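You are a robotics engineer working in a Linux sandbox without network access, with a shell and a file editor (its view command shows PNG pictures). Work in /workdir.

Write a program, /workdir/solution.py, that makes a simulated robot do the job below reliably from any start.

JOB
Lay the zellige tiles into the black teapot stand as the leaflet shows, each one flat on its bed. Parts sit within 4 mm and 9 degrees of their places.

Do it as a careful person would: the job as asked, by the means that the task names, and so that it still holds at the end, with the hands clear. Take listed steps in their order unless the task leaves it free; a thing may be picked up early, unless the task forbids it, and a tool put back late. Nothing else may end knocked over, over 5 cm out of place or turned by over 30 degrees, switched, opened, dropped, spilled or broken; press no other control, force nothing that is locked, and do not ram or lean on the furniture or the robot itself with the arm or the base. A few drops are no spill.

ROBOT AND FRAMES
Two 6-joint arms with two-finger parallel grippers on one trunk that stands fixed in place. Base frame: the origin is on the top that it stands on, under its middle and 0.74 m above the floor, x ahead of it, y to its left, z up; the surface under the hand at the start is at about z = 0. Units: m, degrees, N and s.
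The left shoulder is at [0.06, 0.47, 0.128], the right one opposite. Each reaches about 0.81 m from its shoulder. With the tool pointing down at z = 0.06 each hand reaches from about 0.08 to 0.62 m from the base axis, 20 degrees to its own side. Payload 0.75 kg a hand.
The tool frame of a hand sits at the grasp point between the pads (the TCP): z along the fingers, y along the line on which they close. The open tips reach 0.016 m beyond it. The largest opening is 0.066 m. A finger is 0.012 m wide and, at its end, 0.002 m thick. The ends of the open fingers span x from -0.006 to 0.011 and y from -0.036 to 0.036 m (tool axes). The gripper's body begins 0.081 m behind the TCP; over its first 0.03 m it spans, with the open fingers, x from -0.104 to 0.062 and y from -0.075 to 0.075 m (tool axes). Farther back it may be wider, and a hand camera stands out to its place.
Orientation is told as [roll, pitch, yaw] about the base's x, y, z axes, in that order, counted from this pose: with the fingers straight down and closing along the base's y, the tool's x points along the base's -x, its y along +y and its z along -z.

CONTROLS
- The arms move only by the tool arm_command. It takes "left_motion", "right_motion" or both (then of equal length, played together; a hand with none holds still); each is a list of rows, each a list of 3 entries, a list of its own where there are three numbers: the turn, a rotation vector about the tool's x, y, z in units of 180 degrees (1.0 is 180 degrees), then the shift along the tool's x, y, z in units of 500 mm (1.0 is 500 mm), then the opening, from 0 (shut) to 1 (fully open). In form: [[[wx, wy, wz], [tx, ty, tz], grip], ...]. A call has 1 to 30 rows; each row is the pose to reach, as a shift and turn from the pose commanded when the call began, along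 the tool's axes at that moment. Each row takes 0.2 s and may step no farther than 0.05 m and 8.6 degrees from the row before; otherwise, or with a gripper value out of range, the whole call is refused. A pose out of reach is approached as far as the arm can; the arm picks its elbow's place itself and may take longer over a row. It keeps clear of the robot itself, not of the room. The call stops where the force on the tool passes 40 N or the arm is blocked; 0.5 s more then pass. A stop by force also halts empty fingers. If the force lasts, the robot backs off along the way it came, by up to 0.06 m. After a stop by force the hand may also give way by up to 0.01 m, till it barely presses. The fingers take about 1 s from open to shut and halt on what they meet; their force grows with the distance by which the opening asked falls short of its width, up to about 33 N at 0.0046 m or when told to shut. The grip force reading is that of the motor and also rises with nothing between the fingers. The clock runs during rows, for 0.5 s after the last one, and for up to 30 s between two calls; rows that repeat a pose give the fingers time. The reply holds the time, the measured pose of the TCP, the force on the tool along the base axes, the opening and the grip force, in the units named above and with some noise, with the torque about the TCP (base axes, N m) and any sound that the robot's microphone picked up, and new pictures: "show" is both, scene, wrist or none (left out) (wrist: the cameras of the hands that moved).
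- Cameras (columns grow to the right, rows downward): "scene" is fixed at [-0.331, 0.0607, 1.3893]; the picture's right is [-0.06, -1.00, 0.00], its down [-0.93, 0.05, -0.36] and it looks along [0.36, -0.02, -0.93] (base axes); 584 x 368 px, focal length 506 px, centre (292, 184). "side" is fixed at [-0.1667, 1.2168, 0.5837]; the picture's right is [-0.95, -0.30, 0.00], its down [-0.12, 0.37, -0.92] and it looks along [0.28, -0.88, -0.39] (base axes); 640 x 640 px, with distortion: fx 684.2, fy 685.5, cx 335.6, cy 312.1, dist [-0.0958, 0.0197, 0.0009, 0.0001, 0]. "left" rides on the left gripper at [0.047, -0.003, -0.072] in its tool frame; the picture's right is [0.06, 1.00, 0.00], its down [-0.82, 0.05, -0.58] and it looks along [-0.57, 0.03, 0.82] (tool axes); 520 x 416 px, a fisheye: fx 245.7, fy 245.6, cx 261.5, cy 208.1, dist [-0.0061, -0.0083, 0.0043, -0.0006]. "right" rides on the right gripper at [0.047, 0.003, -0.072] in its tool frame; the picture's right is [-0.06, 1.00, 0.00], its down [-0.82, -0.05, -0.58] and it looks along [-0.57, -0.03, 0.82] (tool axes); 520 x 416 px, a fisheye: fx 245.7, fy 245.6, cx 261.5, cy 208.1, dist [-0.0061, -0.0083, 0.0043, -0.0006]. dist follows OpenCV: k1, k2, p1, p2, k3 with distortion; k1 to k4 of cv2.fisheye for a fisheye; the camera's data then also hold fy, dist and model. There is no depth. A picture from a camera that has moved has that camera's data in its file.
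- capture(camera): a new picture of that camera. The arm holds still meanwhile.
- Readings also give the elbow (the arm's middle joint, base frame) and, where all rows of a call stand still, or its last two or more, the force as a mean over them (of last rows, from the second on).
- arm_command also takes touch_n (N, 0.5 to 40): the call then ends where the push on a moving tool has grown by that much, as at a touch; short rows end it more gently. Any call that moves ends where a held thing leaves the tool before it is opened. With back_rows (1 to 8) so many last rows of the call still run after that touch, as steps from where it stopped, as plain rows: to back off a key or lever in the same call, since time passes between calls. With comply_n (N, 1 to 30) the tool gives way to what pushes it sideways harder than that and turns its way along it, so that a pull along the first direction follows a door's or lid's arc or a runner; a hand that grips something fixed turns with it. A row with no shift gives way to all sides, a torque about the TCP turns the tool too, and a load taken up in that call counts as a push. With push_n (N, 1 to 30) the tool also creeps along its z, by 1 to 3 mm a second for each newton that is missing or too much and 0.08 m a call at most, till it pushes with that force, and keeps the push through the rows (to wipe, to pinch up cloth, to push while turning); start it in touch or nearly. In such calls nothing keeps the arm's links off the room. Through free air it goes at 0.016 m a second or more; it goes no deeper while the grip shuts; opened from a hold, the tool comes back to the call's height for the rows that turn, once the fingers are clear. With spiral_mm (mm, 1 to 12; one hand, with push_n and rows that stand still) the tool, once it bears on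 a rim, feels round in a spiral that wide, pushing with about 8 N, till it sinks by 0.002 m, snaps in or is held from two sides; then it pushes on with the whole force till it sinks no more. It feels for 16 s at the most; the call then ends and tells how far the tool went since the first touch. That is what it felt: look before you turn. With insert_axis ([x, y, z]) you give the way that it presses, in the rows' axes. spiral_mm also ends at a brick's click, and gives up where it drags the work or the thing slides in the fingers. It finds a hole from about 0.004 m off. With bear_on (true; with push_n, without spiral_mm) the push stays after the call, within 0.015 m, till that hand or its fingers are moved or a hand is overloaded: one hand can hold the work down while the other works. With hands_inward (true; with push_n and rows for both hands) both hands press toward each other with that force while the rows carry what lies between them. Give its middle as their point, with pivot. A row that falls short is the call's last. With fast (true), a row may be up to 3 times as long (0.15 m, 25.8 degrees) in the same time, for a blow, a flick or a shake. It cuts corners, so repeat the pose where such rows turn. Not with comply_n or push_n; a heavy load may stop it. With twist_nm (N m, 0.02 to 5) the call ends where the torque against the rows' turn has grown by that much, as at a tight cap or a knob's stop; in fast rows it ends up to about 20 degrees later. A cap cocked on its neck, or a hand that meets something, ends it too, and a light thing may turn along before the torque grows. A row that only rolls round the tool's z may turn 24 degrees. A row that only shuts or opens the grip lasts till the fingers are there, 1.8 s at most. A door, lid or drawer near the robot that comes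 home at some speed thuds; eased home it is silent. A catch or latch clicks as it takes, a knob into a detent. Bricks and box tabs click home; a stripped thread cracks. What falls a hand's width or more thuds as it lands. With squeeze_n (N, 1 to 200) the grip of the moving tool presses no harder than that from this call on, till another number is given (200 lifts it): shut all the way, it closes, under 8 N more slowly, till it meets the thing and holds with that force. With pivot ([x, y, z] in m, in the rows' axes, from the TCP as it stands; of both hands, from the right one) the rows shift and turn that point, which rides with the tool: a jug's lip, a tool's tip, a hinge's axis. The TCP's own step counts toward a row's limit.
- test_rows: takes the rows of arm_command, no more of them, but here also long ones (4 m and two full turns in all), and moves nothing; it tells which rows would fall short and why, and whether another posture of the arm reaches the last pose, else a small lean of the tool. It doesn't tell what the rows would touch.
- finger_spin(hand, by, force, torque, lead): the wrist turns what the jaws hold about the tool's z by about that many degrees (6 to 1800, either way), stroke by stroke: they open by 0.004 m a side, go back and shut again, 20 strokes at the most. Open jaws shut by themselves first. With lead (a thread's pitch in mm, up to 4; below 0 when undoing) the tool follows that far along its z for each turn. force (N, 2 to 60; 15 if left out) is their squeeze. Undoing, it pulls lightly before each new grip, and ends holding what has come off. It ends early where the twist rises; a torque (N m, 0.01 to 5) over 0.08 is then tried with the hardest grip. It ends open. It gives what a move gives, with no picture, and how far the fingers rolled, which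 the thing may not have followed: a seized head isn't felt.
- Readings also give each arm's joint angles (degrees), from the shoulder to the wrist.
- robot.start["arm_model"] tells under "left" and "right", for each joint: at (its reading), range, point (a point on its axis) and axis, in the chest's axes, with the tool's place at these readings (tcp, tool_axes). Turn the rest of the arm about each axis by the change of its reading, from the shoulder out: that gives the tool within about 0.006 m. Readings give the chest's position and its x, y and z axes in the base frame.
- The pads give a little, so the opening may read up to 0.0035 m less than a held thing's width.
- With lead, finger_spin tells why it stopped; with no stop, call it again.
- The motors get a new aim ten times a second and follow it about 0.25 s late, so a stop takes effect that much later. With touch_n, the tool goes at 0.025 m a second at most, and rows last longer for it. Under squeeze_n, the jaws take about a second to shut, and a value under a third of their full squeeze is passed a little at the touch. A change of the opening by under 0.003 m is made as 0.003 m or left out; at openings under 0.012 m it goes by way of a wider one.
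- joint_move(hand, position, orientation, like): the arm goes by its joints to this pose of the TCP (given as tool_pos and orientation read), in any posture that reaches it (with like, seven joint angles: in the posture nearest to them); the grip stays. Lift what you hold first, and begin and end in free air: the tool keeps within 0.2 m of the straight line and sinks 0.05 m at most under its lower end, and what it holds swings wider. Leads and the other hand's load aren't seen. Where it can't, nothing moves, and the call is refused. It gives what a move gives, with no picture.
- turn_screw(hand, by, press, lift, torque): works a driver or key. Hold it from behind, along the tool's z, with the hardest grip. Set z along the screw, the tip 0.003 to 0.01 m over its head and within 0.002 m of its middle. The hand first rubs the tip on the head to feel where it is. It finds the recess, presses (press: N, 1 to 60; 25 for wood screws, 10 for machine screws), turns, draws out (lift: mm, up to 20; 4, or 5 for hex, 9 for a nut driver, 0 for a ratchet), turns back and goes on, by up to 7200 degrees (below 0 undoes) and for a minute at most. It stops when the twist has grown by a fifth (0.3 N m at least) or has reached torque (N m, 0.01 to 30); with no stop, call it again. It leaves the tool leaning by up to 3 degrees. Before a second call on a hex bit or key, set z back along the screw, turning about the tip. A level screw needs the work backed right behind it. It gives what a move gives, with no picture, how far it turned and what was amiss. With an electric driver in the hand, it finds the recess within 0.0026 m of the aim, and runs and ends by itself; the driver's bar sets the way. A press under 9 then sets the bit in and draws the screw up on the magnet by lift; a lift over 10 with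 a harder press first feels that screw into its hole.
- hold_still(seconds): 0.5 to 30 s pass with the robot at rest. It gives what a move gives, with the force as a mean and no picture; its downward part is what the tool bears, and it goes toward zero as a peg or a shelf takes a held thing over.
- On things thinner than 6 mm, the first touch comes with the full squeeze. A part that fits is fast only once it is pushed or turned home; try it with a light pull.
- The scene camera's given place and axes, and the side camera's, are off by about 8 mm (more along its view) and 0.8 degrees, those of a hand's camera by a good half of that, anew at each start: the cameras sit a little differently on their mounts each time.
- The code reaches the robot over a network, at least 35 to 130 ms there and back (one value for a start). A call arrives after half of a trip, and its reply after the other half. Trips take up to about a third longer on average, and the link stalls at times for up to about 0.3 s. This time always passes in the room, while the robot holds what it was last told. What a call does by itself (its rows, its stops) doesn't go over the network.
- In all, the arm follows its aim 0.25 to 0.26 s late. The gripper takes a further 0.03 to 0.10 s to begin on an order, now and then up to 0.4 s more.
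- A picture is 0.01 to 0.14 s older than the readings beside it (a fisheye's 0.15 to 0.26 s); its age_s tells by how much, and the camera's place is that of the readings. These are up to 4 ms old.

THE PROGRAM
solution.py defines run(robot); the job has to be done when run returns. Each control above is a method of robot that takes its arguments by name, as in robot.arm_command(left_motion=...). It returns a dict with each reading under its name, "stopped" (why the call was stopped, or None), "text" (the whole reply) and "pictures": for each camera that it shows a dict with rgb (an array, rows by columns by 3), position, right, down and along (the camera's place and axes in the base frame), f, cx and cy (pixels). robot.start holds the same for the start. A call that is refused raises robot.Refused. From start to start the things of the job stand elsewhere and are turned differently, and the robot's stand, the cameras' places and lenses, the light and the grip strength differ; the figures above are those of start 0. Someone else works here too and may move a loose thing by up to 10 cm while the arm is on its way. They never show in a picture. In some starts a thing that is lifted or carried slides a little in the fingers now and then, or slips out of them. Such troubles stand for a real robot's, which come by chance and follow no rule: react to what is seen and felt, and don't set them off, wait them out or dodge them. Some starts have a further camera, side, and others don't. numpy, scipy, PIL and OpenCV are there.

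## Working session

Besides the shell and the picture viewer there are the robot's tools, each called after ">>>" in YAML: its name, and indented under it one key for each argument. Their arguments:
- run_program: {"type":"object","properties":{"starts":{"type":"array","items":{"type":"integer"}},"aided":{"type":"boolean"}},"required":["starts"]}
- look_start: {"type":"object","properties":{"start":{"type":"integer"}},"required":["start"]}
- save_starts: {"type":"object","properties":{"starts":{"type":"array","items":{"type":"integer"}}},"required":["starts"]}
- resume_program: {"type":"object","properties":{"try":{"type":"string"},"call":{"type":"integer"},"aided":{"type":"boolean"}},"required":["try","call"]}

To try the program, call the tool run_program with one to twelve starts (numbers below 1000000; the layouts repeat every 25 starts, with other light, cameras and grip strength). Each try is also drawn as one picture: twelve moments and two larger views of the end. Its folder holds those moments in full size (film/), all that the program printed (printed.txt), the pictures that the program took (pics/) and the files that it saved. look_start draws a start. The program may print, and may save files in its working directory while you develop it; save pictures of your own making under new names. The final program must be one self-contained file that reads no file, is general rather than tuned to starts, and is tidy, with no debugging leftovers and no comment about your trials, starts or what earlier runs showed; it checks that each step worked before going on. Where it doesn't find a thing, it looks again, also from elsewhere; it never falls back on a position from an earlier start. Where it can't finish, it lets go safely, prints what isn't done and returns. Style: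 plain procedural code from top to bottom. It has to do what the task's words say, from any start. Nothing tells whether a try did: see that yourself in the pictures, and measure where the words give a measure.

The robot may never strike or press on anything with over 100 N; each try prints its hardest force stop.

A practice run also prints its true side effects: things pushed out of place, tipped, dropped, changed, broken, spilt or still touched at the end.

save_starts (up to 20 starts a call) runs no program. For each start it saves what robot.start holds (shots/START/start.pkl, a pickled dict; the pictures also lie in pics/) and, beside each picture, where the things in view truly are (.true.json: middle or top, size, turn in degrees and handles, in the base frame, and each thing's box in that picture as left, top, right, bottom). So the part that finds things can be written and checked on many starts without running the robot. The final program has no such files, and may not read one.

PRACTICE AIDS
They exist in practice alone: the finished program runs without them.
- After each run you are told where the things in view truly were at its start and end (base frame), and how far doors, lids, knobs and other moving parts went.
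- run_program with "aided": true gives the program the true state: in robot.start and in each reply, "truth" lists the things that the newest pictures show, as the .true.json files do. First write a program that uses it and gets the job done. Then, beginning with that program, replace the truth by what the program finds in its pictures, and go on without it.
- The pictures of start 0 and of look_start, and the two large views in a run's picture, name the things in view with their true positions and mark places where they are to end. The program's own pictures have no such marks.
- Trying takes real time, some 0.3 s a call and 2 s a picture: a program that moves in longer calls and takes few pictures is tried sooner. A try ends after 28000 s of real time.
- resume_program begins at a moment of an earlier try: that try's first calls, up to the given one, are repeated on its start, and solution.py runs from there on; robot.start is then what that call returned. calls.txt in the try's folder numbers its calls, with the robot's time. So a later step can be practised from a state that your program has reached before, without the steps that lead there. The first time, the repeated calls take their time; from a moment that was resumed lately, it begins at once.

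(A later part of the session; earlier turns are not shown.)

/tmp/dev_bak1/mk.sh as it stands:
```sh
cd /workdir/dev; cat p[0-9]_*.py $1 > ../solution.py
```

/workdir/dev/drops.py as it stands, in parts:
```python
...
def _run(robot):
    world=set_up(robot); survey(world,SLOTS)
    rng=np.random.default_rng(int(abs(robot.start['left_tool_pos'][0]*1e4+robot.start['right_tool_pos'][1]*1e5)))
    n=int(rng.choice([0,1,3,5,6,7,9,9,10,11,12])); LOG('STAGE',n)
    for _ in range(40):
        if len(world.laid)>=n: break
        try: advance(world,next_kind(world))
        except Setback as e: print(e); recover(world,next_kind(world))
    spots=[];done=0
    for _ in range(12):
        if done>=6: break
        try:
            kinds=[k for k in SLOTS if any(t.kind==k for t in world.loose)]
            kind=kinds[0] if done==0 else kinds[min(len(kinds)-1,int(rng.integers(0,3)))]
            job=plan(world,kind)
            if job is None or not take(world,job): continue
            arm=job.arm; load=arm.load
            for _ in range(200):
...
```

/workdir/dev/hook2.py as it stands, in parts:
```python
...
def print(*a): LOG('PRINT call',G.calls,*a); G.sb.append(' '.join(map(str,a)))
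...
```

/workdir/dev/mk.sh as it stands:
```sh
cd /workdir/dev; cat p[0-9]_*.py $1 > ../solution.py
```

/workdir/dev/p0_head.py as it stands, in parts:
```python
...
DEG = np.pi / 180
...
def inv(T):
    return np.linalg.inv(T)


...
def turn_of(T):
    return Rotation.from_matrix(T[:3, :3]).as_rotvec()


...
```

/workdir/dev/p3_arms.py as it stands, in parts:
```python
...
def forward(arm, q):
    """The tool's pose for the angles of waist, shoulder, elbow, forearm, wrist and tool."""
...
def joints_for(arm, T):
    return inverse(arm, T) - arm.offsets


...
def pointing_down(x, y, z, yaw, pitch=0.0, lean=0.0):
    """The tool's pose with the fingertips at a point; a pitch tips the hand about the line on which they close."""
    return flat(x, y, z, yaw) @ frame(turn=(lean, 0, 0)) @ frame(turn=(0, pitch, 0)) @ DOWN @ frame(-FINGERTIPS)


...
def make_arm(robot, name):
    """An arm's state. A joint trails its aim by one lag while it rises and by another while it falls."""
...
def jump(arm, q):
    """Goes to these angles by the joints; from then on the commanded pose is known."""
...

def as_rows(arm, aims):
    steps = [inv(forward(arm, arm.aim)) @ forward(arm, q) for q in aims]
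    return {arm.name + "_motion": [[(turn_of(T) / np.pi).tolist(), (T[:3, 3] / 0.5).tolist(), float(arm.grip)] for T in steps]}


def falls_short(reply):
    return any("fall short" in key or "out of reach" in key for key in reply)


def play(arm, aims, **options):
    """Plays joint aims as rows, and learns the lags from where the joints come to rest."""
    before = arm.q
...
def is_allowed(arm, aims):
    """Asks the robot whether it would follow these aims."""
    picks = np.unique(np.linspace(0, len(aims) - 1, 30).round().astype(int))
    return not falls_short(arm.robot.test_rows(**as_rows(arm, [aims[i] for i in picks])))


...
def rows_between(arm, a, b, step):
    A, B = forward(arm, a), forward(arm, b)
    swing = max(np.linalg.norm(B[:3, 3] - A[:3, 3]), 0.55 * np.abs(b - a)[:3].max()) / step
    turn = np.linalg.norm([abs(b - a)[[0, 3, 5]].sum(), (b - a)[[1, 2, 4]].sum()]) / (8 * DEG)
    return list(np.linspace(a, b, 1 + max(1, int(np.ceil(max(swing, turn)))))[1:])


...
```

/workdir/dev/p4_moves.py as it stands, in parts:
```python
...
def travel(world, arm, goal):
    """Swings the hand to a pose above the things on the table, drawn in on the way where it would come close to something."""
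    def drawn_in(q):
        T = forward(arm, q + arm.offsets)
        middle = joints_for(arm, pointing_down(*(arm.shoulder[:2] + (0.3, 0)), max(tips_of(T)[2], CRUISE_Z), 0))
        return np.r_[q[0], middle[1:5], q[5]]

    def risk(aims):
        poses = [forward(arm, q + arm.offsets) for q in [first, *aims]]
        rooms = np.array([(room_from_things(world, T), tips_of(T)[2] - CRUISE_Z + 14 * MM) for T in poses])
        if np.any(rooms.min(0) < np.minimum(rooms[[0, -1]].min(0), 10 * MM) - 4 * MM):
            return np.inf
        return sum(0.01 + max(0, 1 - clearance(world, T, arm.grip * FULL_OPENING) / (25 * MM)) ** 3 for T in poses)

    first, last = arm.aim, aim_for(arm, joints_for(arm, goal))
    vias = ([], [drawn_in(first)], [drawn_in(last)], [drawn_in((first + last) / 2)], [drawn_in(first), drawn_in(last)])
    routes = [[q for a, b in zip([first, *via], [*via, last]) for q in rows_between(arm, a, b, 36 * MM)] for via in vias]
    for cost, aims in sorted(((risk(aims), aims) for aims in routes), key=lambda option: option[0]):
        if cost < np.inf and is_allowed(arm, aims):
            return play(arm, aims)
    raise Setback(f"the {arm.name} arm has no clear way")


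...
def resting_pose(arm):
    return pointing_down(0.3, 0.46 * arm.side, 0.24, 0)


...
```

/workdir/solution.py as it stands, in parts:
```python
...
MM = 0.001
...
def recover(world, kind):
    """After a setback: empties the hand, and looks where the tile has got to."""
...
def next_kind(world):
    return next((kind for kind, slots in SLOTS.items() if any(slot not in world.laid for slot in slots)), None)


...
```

>>> run_program:
  starts: [26,27,28,30,31,34,36,38,42,43]
  aided: true

```text
start 26: the program ran to its end; ended at 170 s after 104 calls; force stops 0; side effects: none; picture: runs/021_start26/film.png
truly, at the start (base frame, m): teapot stand middle [0.29, -0.035, 0.013], turned -86.0 degrees; star tile middle [0.108, -0.058, 0.008], turned 139.0 degrees; petal tile middle [0.2, 0.226, 0.008], turned -172.0 degrees; diamond tile middle [0.384, 0.498, 0.008], turned -40.0 degrees; diamond tile middle [0.237, 0.445, 0.008], turned 57.0 degrees; petal tile middle [0.404, 0.144, 0.008], turned 86.0 degrees; diamond tile middle [0.421, -0.266, 0.008], turned 13.0 degrees; diamond tile middle [0.312, -0.335, 0.008], turned -171.0 degrees; diamond tile middle [0.333, 0.144, 0.008], turned 5.0 degrees; petal tile middle [0.225, -0.282, 0.008], turned 123.0 degrees; diamond tile middle [0.217, 0.159, 0.008], turned -11.0 degrees; petal tile middle [0.35, 0.277, 0.008], turned 117.0 degrees; diamond tile middle [0.14, -0.277, 0.008], turned 19.0 degrees; diamond tile middle [0.339, -0.27, 0.008], turned -37.0 degrees; petal tile middle [0.435, -0.343, 0.008], turned -32.0 degrees; petal tile middle [0.452, -0.472, 0.008], turned 176.0 degrees
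truly, at the end (base frame, m): teapot stand middle [0.29, -0.035, 0.013], turned -86.0 degrees; star tile middle [0.206, -0.036, 0.034], turned 111.0 degrees; petal tile middle [0.2, 0.226, 0.008], turned -172.0 degrees; diamond tile middle [0.384, 0.498, 0.008], turned -40.0 degrees; diamond tile middle [0.237, 0.445, 0.008], turned 57.0 degrees; petal tile middle [0.404, 0.144, 0.008], turned 86.0 degrees; diamond tile middle [0.421, -0.266, 0.008], turned 13.0 degrees; diamond tile middle [0.312, -0.335, 0.008], turned -171.0 degrees; diamond tile middle [0.333, 0.144, 0.008], turned 5.0 degrees; petal tile middle [0.225, -0.282, 0.008], turned 123.0 degrees; diamond tile middle [0.217, 0.159, 0.008], turned -11.0 degrees; petal tile middle [0.35, 0.277, 0.008], turned 117.0 degrees; diamond tile middle [0.14, -0.277, 0.008], turned 19.0 degrees; diamond tile middle [0.339, -0.27, 0.008], turned -37.0 degrees; petal tile middle [0.435, -0.343, 0.008], turned -32.0 degrees; petal tile middle [0.452, -0.472, 0.008], turned 176.0 degrees
 File "solution.py", line 1274, in g
    o=f(*a,**k)
  File "solution.py", line 1219, in recover
    travel(world, arm, safely(world, arm, pointing_down(*spot, 0.18, yaw)))
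    ~~~~~~^^^^^^^^^^^^^^^^^^^^^^^^^^^^^^^^^^^^^^^^^^^^^^^^^^^^^^^^^^^^^^^^^
  File "solution.py", line 662, in travel
    raise Setback(f"the {arm.name} arm has no clear way")
<run_path>.Setback: the right arm has no clear way

laid 0 cpu 16 setbacks 1

start 27: the program ran to its end; ended at 132 s after 78 calls; force stops 0; side effects: none; picture: runs/021_start27/film.png
truly, at the start (base frame, m): teapot stand middle [0.285, 0.0, 0.013], turned -90.0 degrees; star tile middle [0.276, -0.221, 0.008], turned 91.0 degrees; petal tile middle [0.298, 0.162, 0.008], turned 24.0 degrees; diamond tile middle [0.168, -0.141, 0.008], turned -8.0 degrees; diamond tile middle [0.199, 0.322, 0.008], turned -31.0 degrees; petal tile middle [0.179, 0.145, 0.008], turned 50.0 degrees; diamond tile middle [0.432, -0.436, 0.008], turned -158.0 degrees; diamond tile middle [0.228, -0.33, 0.008], turned -127.0 degrees; diamond tile middle [0.338, 0.364, 0.008], turned 74.0 degrees; petal tile middle [0.092, -0.102, 0.008], turned -69.0 degrees; diamond tile middle [0.432, -0.007, 0.008], turned -132.0 degrees; petal tile middle [0.16, 0.241, 0.008], turned -154.0 degrees; diamond tile middle [0.388, -0.206, 0.008], turned -68.0 degrees; diamond tile middle [0.294, -0.348, 0.008], turned -113.0 degrees; petal tile middle [0.354, -0.135, 0.008], turned -16.0 degrees; petal tile middle [0.323, -0.505, 0.008], turned -150.0 degrees
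truly, at the end (base frame, m): teapot stand middle [0.285, 0.0, 0.013], turned -90.0 degrees; star tile middle [0.276, -0.221, 0.008], turned 91.0 degrees; petal tile middle [0.298, 0.162, 0.008], turned 24.0 degrees; diamond tile middle [0.168, -0.141, 0.008], turned -8.0 degrees; diamond tile middle [0.199, 0.322, 0.008], turned -31.0 degrees; petal tile middle [0.179, 0.145, 0.008], turned 50.0 degrees; diamond tile middle [0.432, -0.436, 0.008], turned -158.0 degrees; diamond tile middle [0.228, -0.33, 0.008], turned -127.0 degrees; diamond tile middle [0.338, 0.364, 0.008], turned 74.0 degrees; petal tile middle [0.092, -0.102, 0.008], turned -69.0 degrees; diamond tile middle [0.432, -0.007, 0.008], turned -132.0 degrees; petal tile middle [0.16, 0.241, 0.008], turned -154.0 degrees; diamond tile middle [0.388, -0.206, 0.008], turned -68.0 degrees; diamond tile middle [0.294, -0.348, 0.008], turned -113.0 degrees; petal tile middle [0.354, -0.135, 0.008], turned -16.0 degrees; petal tile middle [0.323, -0.505, 0.008], turned -150.0 degrees
_run
    world=set_up(robot); survey(world,SLOTS)
                         ~~~~~~^^^^^^^^^^^^^
  File "solution.py", line 1274, in g
    o=f(*a,**k)
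  File "solution.py", line 1188, in survey
    travel(world, arm, goal)
    ~~~~~~^^^^^^^^^^^^^^^^^^
  File "solution.py", line 662, in travel
    raise Setback(f"the {arm.name} arm has no clear way")
<run_path>.Setback: the left arm has no clear way

laid 0 cpu 16 setbacks 0

start 28: the program ran to its end; ended at 393 s after 281 calls; force stops 0; side effects: none; picture: runs/021_start28/film.png
truly, at the start (base frame, m): teapot stand middle [0.33, 0.022, 0.013], turned -159.0 degrees; star tile middle [0.134, -0.244, 0.008], turned -1.0 degrees; petal tile middle [0.097, 0.136, 0.008], turned 89.0 degrees; diamond tile middle [0.395, 0.253, 0.008], turned 109.0 degrees; diamond tile middle [0.369, 0.421, 0.008], turned -130.0 degrees; petal tile middle [0.457, 0.256, 0.008], turned -156.0 degrees; diamond tile middle [0.443, -0.306, 0.008], turned 67.0 degrees; diamond tile middle [0.152, -0.083, 0.008], turned -15.0 degrees; diamond tile middle [0.231, 0.22, 0.008], turned 94.0 degrees; petal tile middle [0.186, -0.165, 0.008], turned -176.0 degrees; diamond tile middle [0.374, 0.495, 0.008], turned -122.0 degrees; petal tile middle [0.265, 0.35, 0.008], turned 81.0 degrees; diamond tile middle [0.446, -0.149, 0.008], turned 19.0 degrees; diamond tile middle [0.403, -0.475, 0.008], turned 144.0 degrees; petal tile middle [0.52, -0.206, 0.008], turned 40.0 degrees; petal tile middle [0.219, -0.286, 0.008], turned 36.0 degrees
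truly, at the end (base frame, m): teapot stand middle [0.33, 0.022, 0.013], turned -159.0 degrees; star tile middle [0.329, 0.022, 0.025], turned 66.0 degrees; petal tile middle [0.363, 0.056, 0.025], turned 44.0 degrees; diamond tile middle [0.395, 0.253, 0.008], turned 109.0 degrees; diamond tile middle [0.369, 0.421, 0.008], turned -130.0 degrees; petal tile middle [0.457, 0.256, 0.008], turned -156.0 degrees; diamond tile middle [0.443, -0.306, 0.008], turned 67.0 degrees; diamond tile middle [0.152, -0.083, 0.008], turned -15.0 degrees; diamond tile middle [0.231, 0.22, 0.008], turned 94.0 degrees; petal tile middle [0.186, -0.165, 0.008], turned -176.0 degrees; diamond tile middle [0.374, 0.495, 0.008], turned -122.0 degrees; petal tile middle [0.297, 0.058, 0.025], turned 134.0 degrees; diamond tile middle [0.446, -0.149, 0.008], turned 19.0 degrees; diamond tile middle [0.403, -0.475, 0.008], turned 144.0 degrees; petal tile middle [0.52, -0.206, 0.008], turned 40.0 degrees; petal tile middle [0.294, -0.011, 0.025], turned -136.0 degrees
 in g
    o=f(*a,**k)
  File "solution.py", line 1030, in inspect
    call_up(world, arm)
    ~~~~~~~^^^^^^^^^^^^
  File "solution.py", line 681, in call_up
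    travel(world, other, resting_pose(other))
    ~~~~~~^^^^^^^^^^^^^^^^^^^^^^^^^^^^^^^^^^^
  File "solution.py", line 662, in travel
    raise Setback(f"the {arm.name} arm has no clear way")
<run_path>.Setback: the right arm has no clear way

laid 5 cpu 22 setbacks 4

start 30: the program ran to its end; ended at 128 s after 78 calls; force stops 0; side effects: none; picture: runs/021_start30/film.png
truly, at the start (base frame, m): teapot stand middle [0.257, 0.133, 0.013], turned -86.0 degrees; star tile middle [0.047, -0.268, 0.008], turned 65.0 degrees; petal tile middle [0.358, 0.598, 0.008], turned 150.0 degrees; diamond tile middle [0.403, -0.022, 0.008], turned 164.0 degrees; diamond tile middle [0.414, 0.196, 0.008], turned 89.0 degrees; petal tile middle [0.061, 0.132, 0.008], turned 64.0 degrees; diamond tile middle [0.369, -0.178, 0.008], turned 62.0 degrees; diamond tile middle [0.432, -0.279, 0.008], turned -172.0 degrees; diamond tile middle [0.162, 0.287, 0.008], turned -23.0 degrees; petal tile middle [0.176, -0.304, 0.008], turned 150.0 degrees; diamond tile middle [0.416, 0.117, 0.008], turned 2.0 degrees; petal tile middle [0.486, 0.519, 0.008], turned -44.0 degrees; diamond tile middle [0.445, -0.152, 0.008], turned -16.0 degrees; diamond tile middle [0.243, -0.163, 0.008], turned -130.0 degrees; petal tile middle [0.175, -0.048, 0.008], turned -87.0 degrees; petal tile middle [0.287, -0.082, 0.008], turned -85.0 degrees
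truly, at the end (base frame, m): teapot stand middle [0.257, 0.133, 0.013], turned -86.0 degrees; star tile middle [0.047, -0.268, 0.008], turned 65.0 degrees; petal tile middle [0.358, 0.598, 0.008], turned 150.0 degrees; diamond tile middle [0.403, -0.022, 0.008], turned 164.0 degrees; diamond tile middle [0.414, 0.196, 0.008], turned 89.0 degrees; petal tile middle [0.061, 0.132, 0.008], turned 64.0 degrees; diamond tile middle [0.369, -0.178, 0.008], turned 62.0 degrees; diamond tile middle [0.432, -0.279, 0.008], turned -172.0 degrees; diamond tile middle [0.162, 0.287, 0.008], turned -23.0 degrees; petal tile middle [0.176, -0.304, 0.008], turned 150.0 degrees; diamond tile middle [0.416, 0.117, 0.008], turned 2.0 degrees; petal tile middle [0.486, 0.519, 0.008], turned -44.0 degrees; diamond tile middle [0.445, -0.152, 0.008], turned -16.0 degrees; diamond tile middle [0.243, -0.163, 0.008], turned -130.0 degrees; petal tile middle [0.175, -0.048, 0.008], turned -87.0 degrees; petal tile middle [0.287, -0.082, 0.008], turned -85.0 degrees
_run
    world=set_up(robot); survey(world,SLOTS)
                         ~~~~~~^^^^^^^^^^^^^
  File "solution.py", line 1274, in g
    o=f(*a,**k)
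  File "solution.py", line 1188, in survey
    travel(world, arm, goal)
    ~~~~~~^^^^^^^^^^^^^^^^^^
  File "solution.py", line 662, in travel
    raise Setback(f"the {arm.name} arm has no clear way")
<run_path>.Setback: the left arm has no clear way

laid 0 cpu 15 setbacks 0

start 31: the program ran to its end; ended at 543 s after 367 calls; force stops 0; side effects: none; picture: runs/021_start31/film.png
truly, at the start (base frame, m): teapot stand middle [0.29, -0.104, 0.013], turned -91.0 degrees; star tile middle [0.094, -0.18, 0.008], turned 38.0 degrees; petal tile middle [0.287, 0.292, 0.008], turned 104.0 degrees; diamond tile middle [0.116, 0.142, 0.008], turned 78.0 degrees; diamond tile middle [0.466, 0.291, 0.008], turned 115.0 degrees; petal tile middle [0.279, 0.095, 0.008], turned -85.0 degrees; diamond tile middle [0.262, -0.467, 0.008], turned -32.0 degrees; diamond tile middle [0.169, -0.265, 0.008], turned 139.0 degrees; diamond tile middle [0.445, -0.111, 0.008], turned 15.0 degrees; petal tile middle [0.441, -0.48, 0.008], turned -98.0 degrees; diamond tile middle [0.401, 0.187, 0.008], turned 172.0 degrees; petal tile middle [0.104, 0.327, 0.008], turned 108.0 degrees; diamond tile middle [0.354, -0.288, 0.008], turned 148.0 degrees; diamond tile middle [0.103, -0.313, 0.008], turned 94.0 degrees; petal tile middle [0.22, -0.585, 0.008], turned -58.0 degrees; petal tile middle [0.258, -0.32, 0.008], turned 127.0 degrees
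truly, at the end (base frame, m): teapot stand middle [0.29, -0.104, 0.013], turned -91.0 degrees; star tile middle [0.29, -0.105, 0.025], turned 0.0 degrees; petal tile middle [0.273, -0.061, 0.025], turned 112.0 degrees; diamond tile middle [0.116, 0.142, 0.008], turned 78.0 degrees; diamond tile middle [0.466, 0.291, 0.008], turned 115.0 degrees; petal tile middle [0.246, -0.084, 0.025], turned 157.0 degrees; diamond tile middle [0.262, -0.467, 0.008], turned -32.0 degrees; diamond tile middle [0.169, -0.265, 0.008], turned 139.0 degrees; diamond tile middle [0.445, -0.111, 0.008], turned 15.0 degrees; petal tile middle [0.27, -0.148, 0.025], turned -114.0 degrees; diamond tile middle [0.401, 0.187, 0.008], turned 172.0 degrees; petal tile middle [0.307, -0.147, 0.025], turned -68.0 degrees; diamond tile middle [0.354, -0.288, 0.008], turned 148.0 degrees; diamond tile middle [0.103, -0.313, 0.008], turned 94.0 degrees; petal tile middle [0.308, -0.06, 0.025], turned 67.0 degrees; petal tile middle [0.334, -0.086, 0.025], turned 22.0 degrees
, in g
    o=f(*a,**k)
  File "solution.py", line 1030, in inspect
    call_up(world, arm)
    ~~~~~~~^^^^^^^^^^^^
  File "solution.py", line 681, in call_up
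    travel(world, other, resting_pose(other))
    ~~~~~~^^^^^^^^^^^^^^^^^^^^^^^^^^^^^^^^^^^
  File "solution.py", line 662, in travel
    raise Setback(f"the {arm.name} arm has no clear way")
<run_path>.Setback: the left arm has no clear way

laid 8 cpu 25 setbacks 1

start 34: the program ran to its end; ended at 133 s after 78 calls; force stops 0; side effects: none; picture: runs/021_start34/film.png
truly, at the start (base frame, m): teapot stand middle [0.285, 0.1, 0.013], turned -90.0 degrees; star tile middle [0.144, -0.149, 0.008], turned 141.0 degrees; petal tile middle [0.378, 0.601, 0.008], turned -104.0 degrees; diamond tile middle [0.127, 0.161, 0.008], turned -41.0 degrees; diamond tile middle [0.308, 0.248, 0.008], turned -131.0 degrees; petal tile middle [0.387, 0.269, 0.008], turned -140.0 degrees; diamond tile middle [0.332, -0.364, 0.008], turned 164.0 degrees; diamond tile middle [0.464, 0.183, 0.008], turned -16.0 degrees; diamond tile middle [0.131, 0.303, 0.008], turned -56.0 degrees; petal tile middle [0.244, -0.087, 0.008], turned -118.0 degrees; diamond tile middle [0.565, 0.45, 0.008], turned -98.0 degrees; petal tile middle [0.417, 0.347, 0.008], turned -167.0 degrees; diamond tile middle [0.35, -0.046, 0.008], turned -9.0 degrees; diamond tile middle [0.26, -0.269, 0.008], turned 86.0 degrees; petal tile middle [0.087, -0.243, 0.008], turned 138.0 degrees; petal tile middle [0.333, -0.287, 0.008], turned -147.0 degrees
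truly, at the end (base frame, m): teapot stand middle [0.285, 0.1, 0.013], turned -90.0 degrees; star tile middle [0.144, -0.149, 0.008], turned 141.0 degrees; petal tile middle [0.378, 0.601, 0.008], turned -104.0 degrees; diamond tile middle [0.127, 0.161, 0.008], turned -41.0 degrees; diamond tile middle [0.308, 0.248, 0.008], turned -131.0 degrees; petal tile middle [0.387, 0.269, 0.008], turned -140.0 degrees; diamond tile middle [0.332, -0.364, 0.008], turned 164.0 degrees; diamond tile middle [0.464, 0.183, 0.008], turned -16.0 degrees; diamond tile middle [0.131, 0.303, 0.008], turned -56.0 degrees; petal tile middle [0.244, -0.087, 0.008], turned -118.0 degrees; diamond tile middle [0.565, 0.45, 0.008], turned -98.0 degrees; petal tile middle [0.417, 0.347, 0.008], turned -167.0 degrees; diamond tile middle [0.35, -0.046, 0.008], turned -9.0 degrees; diamond tile middle [0.26, -0.269, 0.008], turned 86.0 degrees; petal tile middle [0.087, -0.243, 0.008], turned 138.0 degrees; petal tile middle [0.333, -0.287, 0.008], turned -147.0 degrees
_run
    world=set_up(robot); survey(world,SLOTS)
                         ~~~~~~^^^^^^^^^^^^^
  File "solution.py", line 1274, in g
    o=f(*a,**k)
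  File "solution.py", line 1188, in survey
    travel(world, arm, goal)
    ~~~~~~^^^^^^^^^^^^^^^^^^
  File "solution.py", line 662, in travel
    raise Setback(f"the {arm.name} arm has no clear way")
<run_path>.Setback: the left arm has no clear way

laid 0 cpu 16 setbacks 0

start 36: the program ran to its end; ended at 476 s after 355 calls; force stops 0; side effects: none; picture: runs/021_start36/film.png
truly, at the start (base frame, m): teapot stand middle [0.31, -0.029, 0.013], turned -95.0 degrees; star tile middle [0.444, -0.214, 0.008], turned -172.0 degrees; petal tile middle [0.299, 0.231, 0.008], turned -130.0 degrees; diamond tile middle [0.404, 0.328, 0.008], turned -32.0 degrees; diamond tile middle [0.142, -0.041, 0.008], turned -125.0 degrees; petal tile middle [0.267, 0.435, 0.008], turned -65.0 degrees; diamond tile middle [0.575, -0.323, 0.008], turned -147.0 degrees; diamond tile middle [0.043, -0.17, 0.008], turned 167.0 degrees; diamond tile middle [0.31, 0.371, 0.008], turned 23.0 degrees; petal tile middle [0.204, -0.189, 0.008], turned 174.0 degrees; diamond tile middle [0.454, 0.145, 0.008], turned -73.0 degrees; petal tile middle [0.454, 0.483, 0.008], turned -145.0 degrees; diamond tile middle [0.408, -0.398, 0.008], turned -10.0 degrees; diamond tile middle [0.123, -0.244, 0.008], turned 31.0 degrees; petal tile middle [0.32, -0.368, 0.008], turned -85.0 degrees; petal tile middle [0.287, -0.204, 0.008], turned -83.0 degrees
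truly, at the end (base frame, m): teapot stand middle [0.31, -0.029, 0.013], turned -95.0 degrees; star tile middle [0.308, -0.031, 0.025], turned 130.0 degrees; petal tile middle [0.299, 0.231, 0.008], turned -130.0 degrees; diamond tile middle [0.4, 0.04, 0.023], turned 41.0 degrees; diamond tile middle [0.245, 0.036, 0.034], turned -76.0 degrees; petal tile middle [0.265, 0.435, 0.008], turned -65.0 degrees; diamond tile middle [0.575, -0.323, 0.008], turned -147.0 degrees; diamond tile middle [0.043, -0.17, 0.008], turned 167.0 degrees; diamond tile middle [0.222, -0.072, 0.034], turned 74.0 degrees; petal tile middle [0.204, -0.189, 0.008], turned 174.0 degrees; diamond tile middle [0.187, 0.033, 0.01], turned 66.0 degrees; petal tile middle [0.269, 0.004, 0.028], turned -117.0 degrees; diamond tile middle [0.348, -0.076, 0.028], turned 133.0 degrees; diamond tile middle [0.123, -0.244, 0.008], turned 31.0 degrees; petal tile middle [0.32, -0.368, 0.008], turned -86.0 degrees; petal tile middle [0.476, -0.064, 0.011], turned 62.0 degrees
laid 1 cpu 21 setbacks 11

start 38: the program ran to its end; ended at 951 s after 714 calls; force stops 0; side effects: none; picture: runs/021_start38/film.png
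truly, at the start (base frame, m): teapot stand middle [0.333, -0.002, 0.013], turned -73.0 degrees; star tile middle [0.142, 0.1, 0.008], turned 68.0 degrees; petal tile middle [0.247, 0.256, 0.008], turned -106.0 degrees; diamond tile middle [0.152, 0.306, 0.008], turned 28.0 degrees; diamond tile middle [0.324, 0.256, 0.008], turned 13.0 degrees; petal tile middle [0.076, 0.18, 0.008], turned -164.0 degrees; diamond tile middle [0.358, -0.35, 0.008], turned -107.0 degrees; diamond tile middle [0.079, -0.345, 0.008], turned 152.0 degrees; diamond tile middle [0.466, 0.225, 0.008], turned 27.0 degrees; petal tile middle [0.13, -0.003, 0.008], turned 107.0 degrees; diamond tile middle [0.184, 0.212, 0.008], turned 165.0 degrees; petal tile middle [0.548, 0.407, 0.008], turned 126.0 degrees; diamond tile middle [0.319, -0.184, 0.008], turned -174.0 degrees; diamond tile middle [0.194, -0.322, 0.008], turned -115.0 degrees; petal tile middle [0.3, -0.322, 0.008], turned -28.0 degrees; petal tile middle [0.226, -0.198, 0.008], turned -79.0 degrees
truly, at the end (base frame, m): teapot stand middle [0.333, -0.002, 0.013], turned -73.0 degrees; star tile middle [0.334, -0.003, 0.025], turned 106.0 degrees; petal tile middle [0.37, 0.029, 0.025], turned 40.0 degrees; diamond tile middle [0.152, 0.306, 0.008], turned 28.0 degrees; diamond tile middle [0.411, 0.11, 0.008], turned -40.0 degrees; petal tile middle [0.285, 0.003, 0.025], turned 173.0 degrees; diamond tile middle [0.296, 0.029, 0.041], turned -25.0 degrees; diamond tile middle [0.079, -0.345, 0.008], turned 152.0 degrees; diamond tile middle [0.466, 0.225, 0.008], turned 27.0 degrees; petal tile middle [0.338, 0.043, 0.025], turned 85.0 degrees; diamond tile middle [0.28, 0.103, 0.008], turned 0.0 degrees; petal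 tile middle [0.304, 0.035, 0.025], turned 130.0 degrees; diamond tile middle [0.384, -0.029, 0.025], turned -27.0 degrees; diamond tile middle [0.322, -0.102, 0.034], turned -85.0 degrees; petal tile middle [0.329, -0.049, 0.025], turned -95.0 degrees; petal tile middle [0.297, -0.032, 0.025], turned -141.0 degrees
laid 9 cpu 34 setbacks 18

start 42: the program ran to its end; ended at 365 s after 274 calls; force stops 0; side effects: none; picture: runs/021_start42/film.png
truly, at the start (base frame, m): teapot stand middle [0.286, -0.106, 0.013], turned -90.0 degrees; star tile middle [0.237, -0.541, 0.008], turned 38.0 degrees; petal tile middle [0.484, 0.27, 0.008], turned 144.0 degrees; diamond tile middle [0.347, -0.281, 0.008], turned -103.0 degrees; diamond tile middle [0.246, 0.053, 0.008], turned 130.0 degrees; petal tile middle [0.366, 0.405, 0.008], turned 53.0 degrees; diamond tile middle [0.522, -0.425, 0.008], turned 114.0 degrees; diamond tile middle [0.106, -0.099, 0.008], turned 5.0 degrees; diamond tile middle [0.235, 0.135, 0.008], turned -40.0 degrees; petal tile middle [0.225, -0.259, 0.008], turned 174.0 degrees; diamond tile middle [0.342, 0.08, 0.008], turned 32.0 degrees; petal tile middle [0.275, 0.354, 0.008], turned -10.0 degrees; diamond tile middle [0.425, -0.034, 0.008], turned -108.0 degrees; diamond tile middle [0.456, -0.24, 0.008], turned -167.0 degrees; petal tile middle [0.375, -0.535, 0.008], turned -19.0 degrees; petal tile middle [0.243, -0.453, 0.008], turned -126.0 degrees
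truly, at the end (base frame, m): teapot stand middle [0.286, -0.106, 0.013], turned -90.0 degrees; star tile middle [0.288, -0.104, 0.025], turned 90.0 degrees; petal tile middle [0.484, 0.27, 0.008], turned 144.0 degrees; diamond tile middle [0.314, -0.192, 0.034], turned -21.0 degrees; diamond tile middle [0.273, 0.031, 0.008], turned 3.0 degrees; petal tile middle [0.366, 0.405, 0.008], turned 53.0 degrees; diamond tile middle [0.522, -0.425, 0.008], turned 114.0 degrees; diamond tile middle [0.316, -0.071, 0.027], turned 167.0 degrees; diamond tile middle [0.235, 0.135, 0.008], turned -40.0 degrees; petal tile middle [0.225, -0.259, 0.008], turned 174.0 degrees; diamond tile middle [0.342, 0.08, 0.008], turned 32.0 degrees; petal tile middle [0.275, 0.354, 0.008], turned -10.0 degrees; diamond tile middle [0.425, -0.034, 0.008], turned -108.0 degrees; diamond tile middle [0.248, -0.062, 0.032], turned 62.0 degrees; petal tile middle [0.375, -0.535, 0.008], turned -19.0 degrees; petal tile middle [0.243, -0.453, 0.008], turned -126.0 degrees
laid 1 cpu 19 setbacks 9

start 43: the program ran to its end; ended at 130 s after 78 calls; force stops 0; side effects: none; picture: runs/021_start43/film.png
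truly, at the start (base frame, m): teapot stand middle [0.268, 0.041, 0.013], turned 89.0 degrees; star tile middle [0.553, -0.219, 0.008], turned 76.0 degrees; petal tile middle [0.117, 0.348, 0.008], turned 144.0 degrees; diamond tile middle [0.515, 0.481, 0.008], turned 158.0 degrees; diamond tile middle [0.373, 0.425, 0.008], turned 40.0 degrees; petal tile middle [0.386, 0.252, 0.008], turned 28.0 degrees; diamond tile middle [0.466, -0.24, 0.008], turned 151.0 degrees; diamond tile middle [0.432, 0.022, 0.008], turned -151.0 degrees; diamond tile middle [0.28, 0.321, 0.008], turned -127.0 degrees; petal tile middle [0.237, -0.212, 0.008], turned -137.0 degrees; diamond tile middle [0.233, 0.462, 0.008], turned 106.0 degrees; petal tile middle [0.218, 0.279, 0.008], turned -6.0 degrees; diamond tile middle [0.436, -0.455, 0.008], turned 96.0 degrees; diamond tile middle [0.267, -0.362, 0.008], turned 106.0 degrees; petal tile middle [0.365, -0.177, 0.008], turned 134.0 degrees; petal tile middle [0.301, -0.183, 0.008], turned 39.0 degrees
truly, at the end (base frame, m): teapot stand middle [0.268, 0.041, 0.013], turned 89.0 degrees; star tile middle [0.553, -0.219, 0.008], turned 76.0 degrees; petal tile middle [0.117, 0.348, 0.008], turned 144.0 degrees; diamond tile middle [0.515, 0.481, 0.008], turned 158.0 degrees; diamond tile middle [0.373, 0.425, 0.008], turned 40.0 degrees; petal tile middle [0.386, 0.252, 0.008], turned 28.0 degrees; diamond tile middle [0.466, -0.24, 0.008], turned 151.0 degrees; diamond tile middle [0.432, 0.022, 0.008], turned -151.0 degrees; diamond tile middle [0.28, 0.321, 0.008], turned -127.0 degrees; petal tile middle [0.237, -0.212, 0.008], turned -137.0 degrees; diamond tile middle [0.233, 0.462, 0.008], turned 106.0 degrees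; petal tile middle [0.218, 0.279, 0.008], turned -6.0 degrees; diamond tile middle [0.436, -0.455, 0.008], turned 96.0 degrees; diamond tile middle [0.267, -0.362, 0.008], turned 106.0 degrees; petal tile middle [0.365, -0.177, 0.008], turned 134.0 degrees; petal tile middle [0.301, -0.183, 0.008], turned 39.0 degrees
_run
    world=set_up(robot); survey(world,SLOTS)
                         ~~~~~~^^^^^^^^^^^^^
  File "solution.py", line 1274, in g
    o=f(*a,**k)
  File "solution.py", line 1188, in survey
    travel(world, arm, goal)
    ~~~~~~^^^^^^^^^^^^^^^^^^
  File "solution.py", line 662, in travel
    raise Setback(f"the {arm.name} arm has no clear way")
<run_path>.Setback: the left arm has no clear way

laid 0 cpu 16 setbacks 0
```

```bash
cd /workdir/runs; for s in 27 34 36; do grep -E "NOTE|PRINT" 021_start$s/log.txt | cut -c1-230 | head -4; done; tail -22 021_start27/log.txt | head -8 | cut -c1-200; tail -3 021_start27/calls.txt; grep -h DROP 021*/log.txt | cut -c1-200
```

```text
  NOTE call 74 left hand would fall short row 23 (row 23: joint 6 at its end (1 is at the shoulder); short by 0.012 m and 165.0 degrees; another posture of the arm reaches the last p
  NOTE call 75 left hand would fall short row 24 (row 24: joint 6 at its end (1 is at the shoulder); short by 0.013 m and 165.0 degrees; another posture of the arm reaches the last p
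  NOTE call 76 left hand would fall short row 25 (row 25: joint 6 at its end (1 is at the shoulder); short by 0.012 m and 165.0 degrees; another posture of the arm reaches the last p
  NOTE call 77 left hand would fall short row 23, 24, 25, 26, 27 (row 23: joint 6 at its end (1 is at the shoulder); short by 0.01 m and 165.0 degrees; another posture of the arm rea
  NOTE call 74 left hand would fall short row 23 (row 23: joint 6 at its end (1 is at the shoulder); short by 0.011 m and 167.0 degrees; another posture of the arm reaches the last p
  NOTE call 75 left hand would fall short row 24 (row 24: joint 6 at its end (1 is at the shoulder); short by 0.011 m and 167.0 degrees; another posture of the arm reaches the last p
  NOTE call 76 left hand would fall short row 25 (row 25: joint 6 at its end (1 is at the shoulder); short by 0.011 m and 167.0 degrees; another posture of the arm reaches the last p
  NOTE call 77 left hand would fall short row 23, 24, 25, 26, 27 (row 23: joint 6 at its end (1 is at the shoulder); short by 0.009 m and 167.0 degrees; another posture of the arm re
PRINT call 72 the star tile is not where it was
  NOTE call 132 left hand would fall short row 24, 25, 26, 27, 28, 29, 30 (row 24: joint 6 at its end (1 is at the shoulder); short by 0.001 m and 93.0 degrees; another posture of the
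  NOTE call 133 left hand would fall short row 25, 26, 27, 28, 29, 30 (row 25: joint 6 at its end (1 is at the shoulder); short by 0.006 m and 89.0 degrees; another posture of the arm
  NOTE call 134 left hand would fall short row 15, 16, 17, 18, 19, 20, 21, 22, 23, 24, 25, 26, 27, 28, 29, 30 (row 15: joint 6 at its end (1 is at the shoulder); short by 0.006 m and 
  pic 21 call 73 t=132 left tips [140.7 199.8 280.6] open 65.9
  NOTE call 74 left hand would fall short row 23 (row 23: joint 6 at its end (1 is at the shoulder); short by 0.012 m and 165.0 degrees; another posture of the arm reaches the last p
  NOTE call 75 left hand would fall short row 24 (row 24: joint 6 at its end (1 is at the shoulder); short by 0.013 m and 165.0 degrees; another posture of the arm reaches the last p
  NOTE call 76 left hand would fall short row 25 (row 25: joint 6 at its end (1 is at the shoulder); short by 0.012 m and 165.0 degrees; another posture of the arm reaches the last p
  NOTE call 77 left hand would fall short row 23, 24, 25, 26, 27 (row 23: joint 6 at its end (1 is at the shoulder); short by 0.01 m and 165.0 degrees; another posture of the arm rea
  NOTE call 78 left hand would fall short row 25, 26, 27, 28, 29 (row 25: joint 6 at its end (1 is at the shoulder); short by 0.01 m and 165.0 degrees; another posture of the arm rea
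Traceback (most recent call last):
  File "solution.py", line 1338, in run
76 132.2 s test_rows
77 132.3 s test_rows
78 132.4 s test_rows
DROP white [268.8  62.6] 41 [('diamond tile', [0.245, 0.036, 0.034], 0), ('petal tile', [0.269, 0.004, 0.028], 90)]
DROP white [390.6  82. ] 88 [('diamond tile', [0.411, 0.11, 0.008], 180)]
DROP white [288.8  92. ] 96 [('diamond tile', [0.28, 0.103, 0.008], 0)]
DROP white [317.3 -93. ] 102 [('diamond tile', [0.322, -0.102, 0.034], 0)]
DROP blue [ 214.3 -162.5] 27 []
DROP white [276.4   7.8] 36 [('diamond tile', [0.273, 0.031, 0.008], 0)]
DROP white [220.9 -38.9] 44 [('diamond tile', [0.248, -0.062, 0.032], 20)]
```

```bash
cd /workdir/dev; python - <<'EOF'
s=open('p3_arms.py').read()
a=s.index('def as_rows'); b=s.index('def falls_short')
s=s[:a]+'''def as_rows(arm, aims):
    rows, last = [], np.zeros(3)
    for q in aims:
        step = inv(forward(arm, arm.aim)) @ forward(arm, q)
        turn = turn_of(step) / np.pi
        last = min(turn, turn - 2 * turn / max(np.linalg.norm(turn), 1e-9), key=lambda option: np.linalg.norm(option - last))
        rows.append([last.tolist(), (step[:3, 3] / 0.5).tolist(), float(arm.grip)])
    return {arm.name + "_motion": rows}


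'''+s[b:]
s=s.replace("turn - 2 * turn / max(np.linalg.norm(turn), 1e-9), key","turn - 2 * turn / max(np.linalg.norm(turn), 0.5), key")
open('p3_arms.py','w').write(s)
EOF
cat > /tmp/t.py <<'EOF'

def run(robot):
    arm=make_arm(robot,'left')
    q=joints_for(arm,resting_pose(arm)); q[5]=-165*DEG; jump(arm,q)
    for end in ((0.3,0.1,165),(0.45,0.5,-165),(0.2,0.2,100),(0.4,0.1,-120)):
        g=joints_for(arm,pointing_down(end[0],end[1],0.2,0,0.3,0.2)); g[5]=end[2]*DEG
        aims=rows_between(arm,arm.aim,g,0.036)
        ok=is_allowed(arm,aims)
        try: play(arm,aims); print(len(aims),ok,np.round((arm.q-g)/DEG,1))
        except Exception as e: print(len(aims),ok,str(e)[:200])
EOF
sh mk.sh /tmp/t.py
```

```text
(no output)
```

>>> run_program:
  starts: [0]
  aided: true

```text
start 0: the program ran to its end; ended at 40 s after 12 calls; force stops 0; side effects: none; picture: runs/022_start0/film.png
truly, at the start (base frame, m): teapot stand middle [0.285, 0.0, 0.013], turned -90.0 degrees; star tile middle [0.438, -0.078, 0.008], turned -84.0 degrees; petal tile middle [0.34, 0.157, 0.008], turned 12.0 degrees; diamond tile middle [0.329, 0.442, 0.008], turned -155.0 degrees; diamond tile middle [0.04, 0.104, 0.008], turned 96.0 degrees; petal tile middle [0.236, 0.194, 0.008], turned 142.0 degrees; diamond tile middle [0.433, -0.165, 0.008], turned 39.0 degrees; diamond tile middle [0.351, -0.266, 0.008], turned 125.0 degrees; diamond tile middle [0.476, 0.373, 0.008], turned -34.0 degrees; petal tile middle [0.294, -0.392, 0.008], turned 74.0 degrees; diamond tile middle [0.429, 0.135, 0.008], turned -133.0 degrees; petal tile middle [0.404, 0.241, 0.008], turned 132.0 degrees; diamond tile middle [0.138, -0.065, 0.008], turned 19.0 degrees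; diamond tile middle [0.387, -0.335, 0.008], turned 129.0 degrees; petal tile middle [0.162, -0.373, 0.008], turned -113.0 degrees; petal tile middle [0.152, -0.313, 0.008], turned -15.0 degrees
truly, at the end (base frame, m): teapot stand middle [0.285, 0.0, 0.013], turned -90.0 degrees; star tile middle [0.438, -0.078, 0.008], turned -84.0 degrees; petal tile middle [0.34, 0.157, 0.008], turned 12.0 degrees; diamond tile middle [0.329, 0.442, 0.008], turned -155.0 degrees; diamond tile middle [0.04, 0.104, 0.008], turned 96.0 degrees; petal tile middle [0.236, 0.194, 0.008], turned 142.0 degrees; diamond tile middle [0.433, -0.165, 0.008], turned 39.0 degrees; diamond tile middle [0.351, -0.266, 0.008], turned 125.0 degrees; diamond tile middle [0.476, 0.373, 0.008], turned -34.0 degrees; petal tile middle [0.294, -0.392, 0.008], turned 74.0 degrees; diamond tile middle [0.429, 0.135, 0.008], turned -133.0 degrees; petal tile middle [0.404, 0.241, 0.008], turned 132.0 degrees; diamond tile middle [0.138, -0.065, 0.008], turned 19.0 degrees; diamond tile middle [0.387, -0.335, 0.008], turned 129.0 degrees; petal tile middle [0.162, -0.373, 0.008], turned -113.0 degrees; petal tile middle [0.152, -0.313, 0.008], turned -15.0 degrees
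49 False [ 0.2  0.8  0.2  0.2  0.2 -0.6]
51 False [-0.4  1.6  0.3 -0.1 -0.2  0.2]
43 True [ 0.4  1.5 -0.1  0.2  0.  -0.3]
30 False the left arm did not get there: out of reach
```

```bash
cd /workdir/dev; python - <<'EOF'
s=open('p4_moves.py').read()
s=s.replace('''    vias = ([], [drawn_in(first)]''','''    if len(rows_between(arm, first, last, 36 * MM)) > 30:
        travel(world, arm, forward(arm, drawn_in((first + last) / 2) + arm.offsets))
        first = arm.aim
    vias = ([], [drawn_in(first)]''')
open('p4_moves.py','w').write(s)
s=open('drops.py').read()
s=s.replace("        except Setback as e: print(e); recover(world,next_kind(world))","        except Setback as e:\n            print(e)\n            with contextlib.suppress(Setback): recover(world,next_kind(world))")
s=s.replace("28*MM)","32*MM)")
open('drops.py','w').write(s)
EOF
cat hook.py drops.py > hook2.py; sh mk.sh hook2.py; python -c "import ast;ast.parse(open('../solution.py').read())"; grep -hE "NOTE" ../runs/021*/log.txt | grep -v "joint 6 at" | cut -c1-200 | head; grep -h PRINT ../runs/021*/log.txt | sed 's/call [0-9]*//' | sort | uniq -c
```

```text
      1 PRINT  the left arm did not get there: out of reach
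     14 PRINT  the left arm has no clear way
      2 PRINT  the right arm did not get there: out of reach
      1 PRINT  the right arm did not get there: stopped in row 6 (right hand): the held thing left the tool; the commanded pose is now the measured one
     24 PRINT  the right arm has no clear way
      1 PRINT  the star tile is not where it was
      1 PRINT  the white tile is not where it was
```

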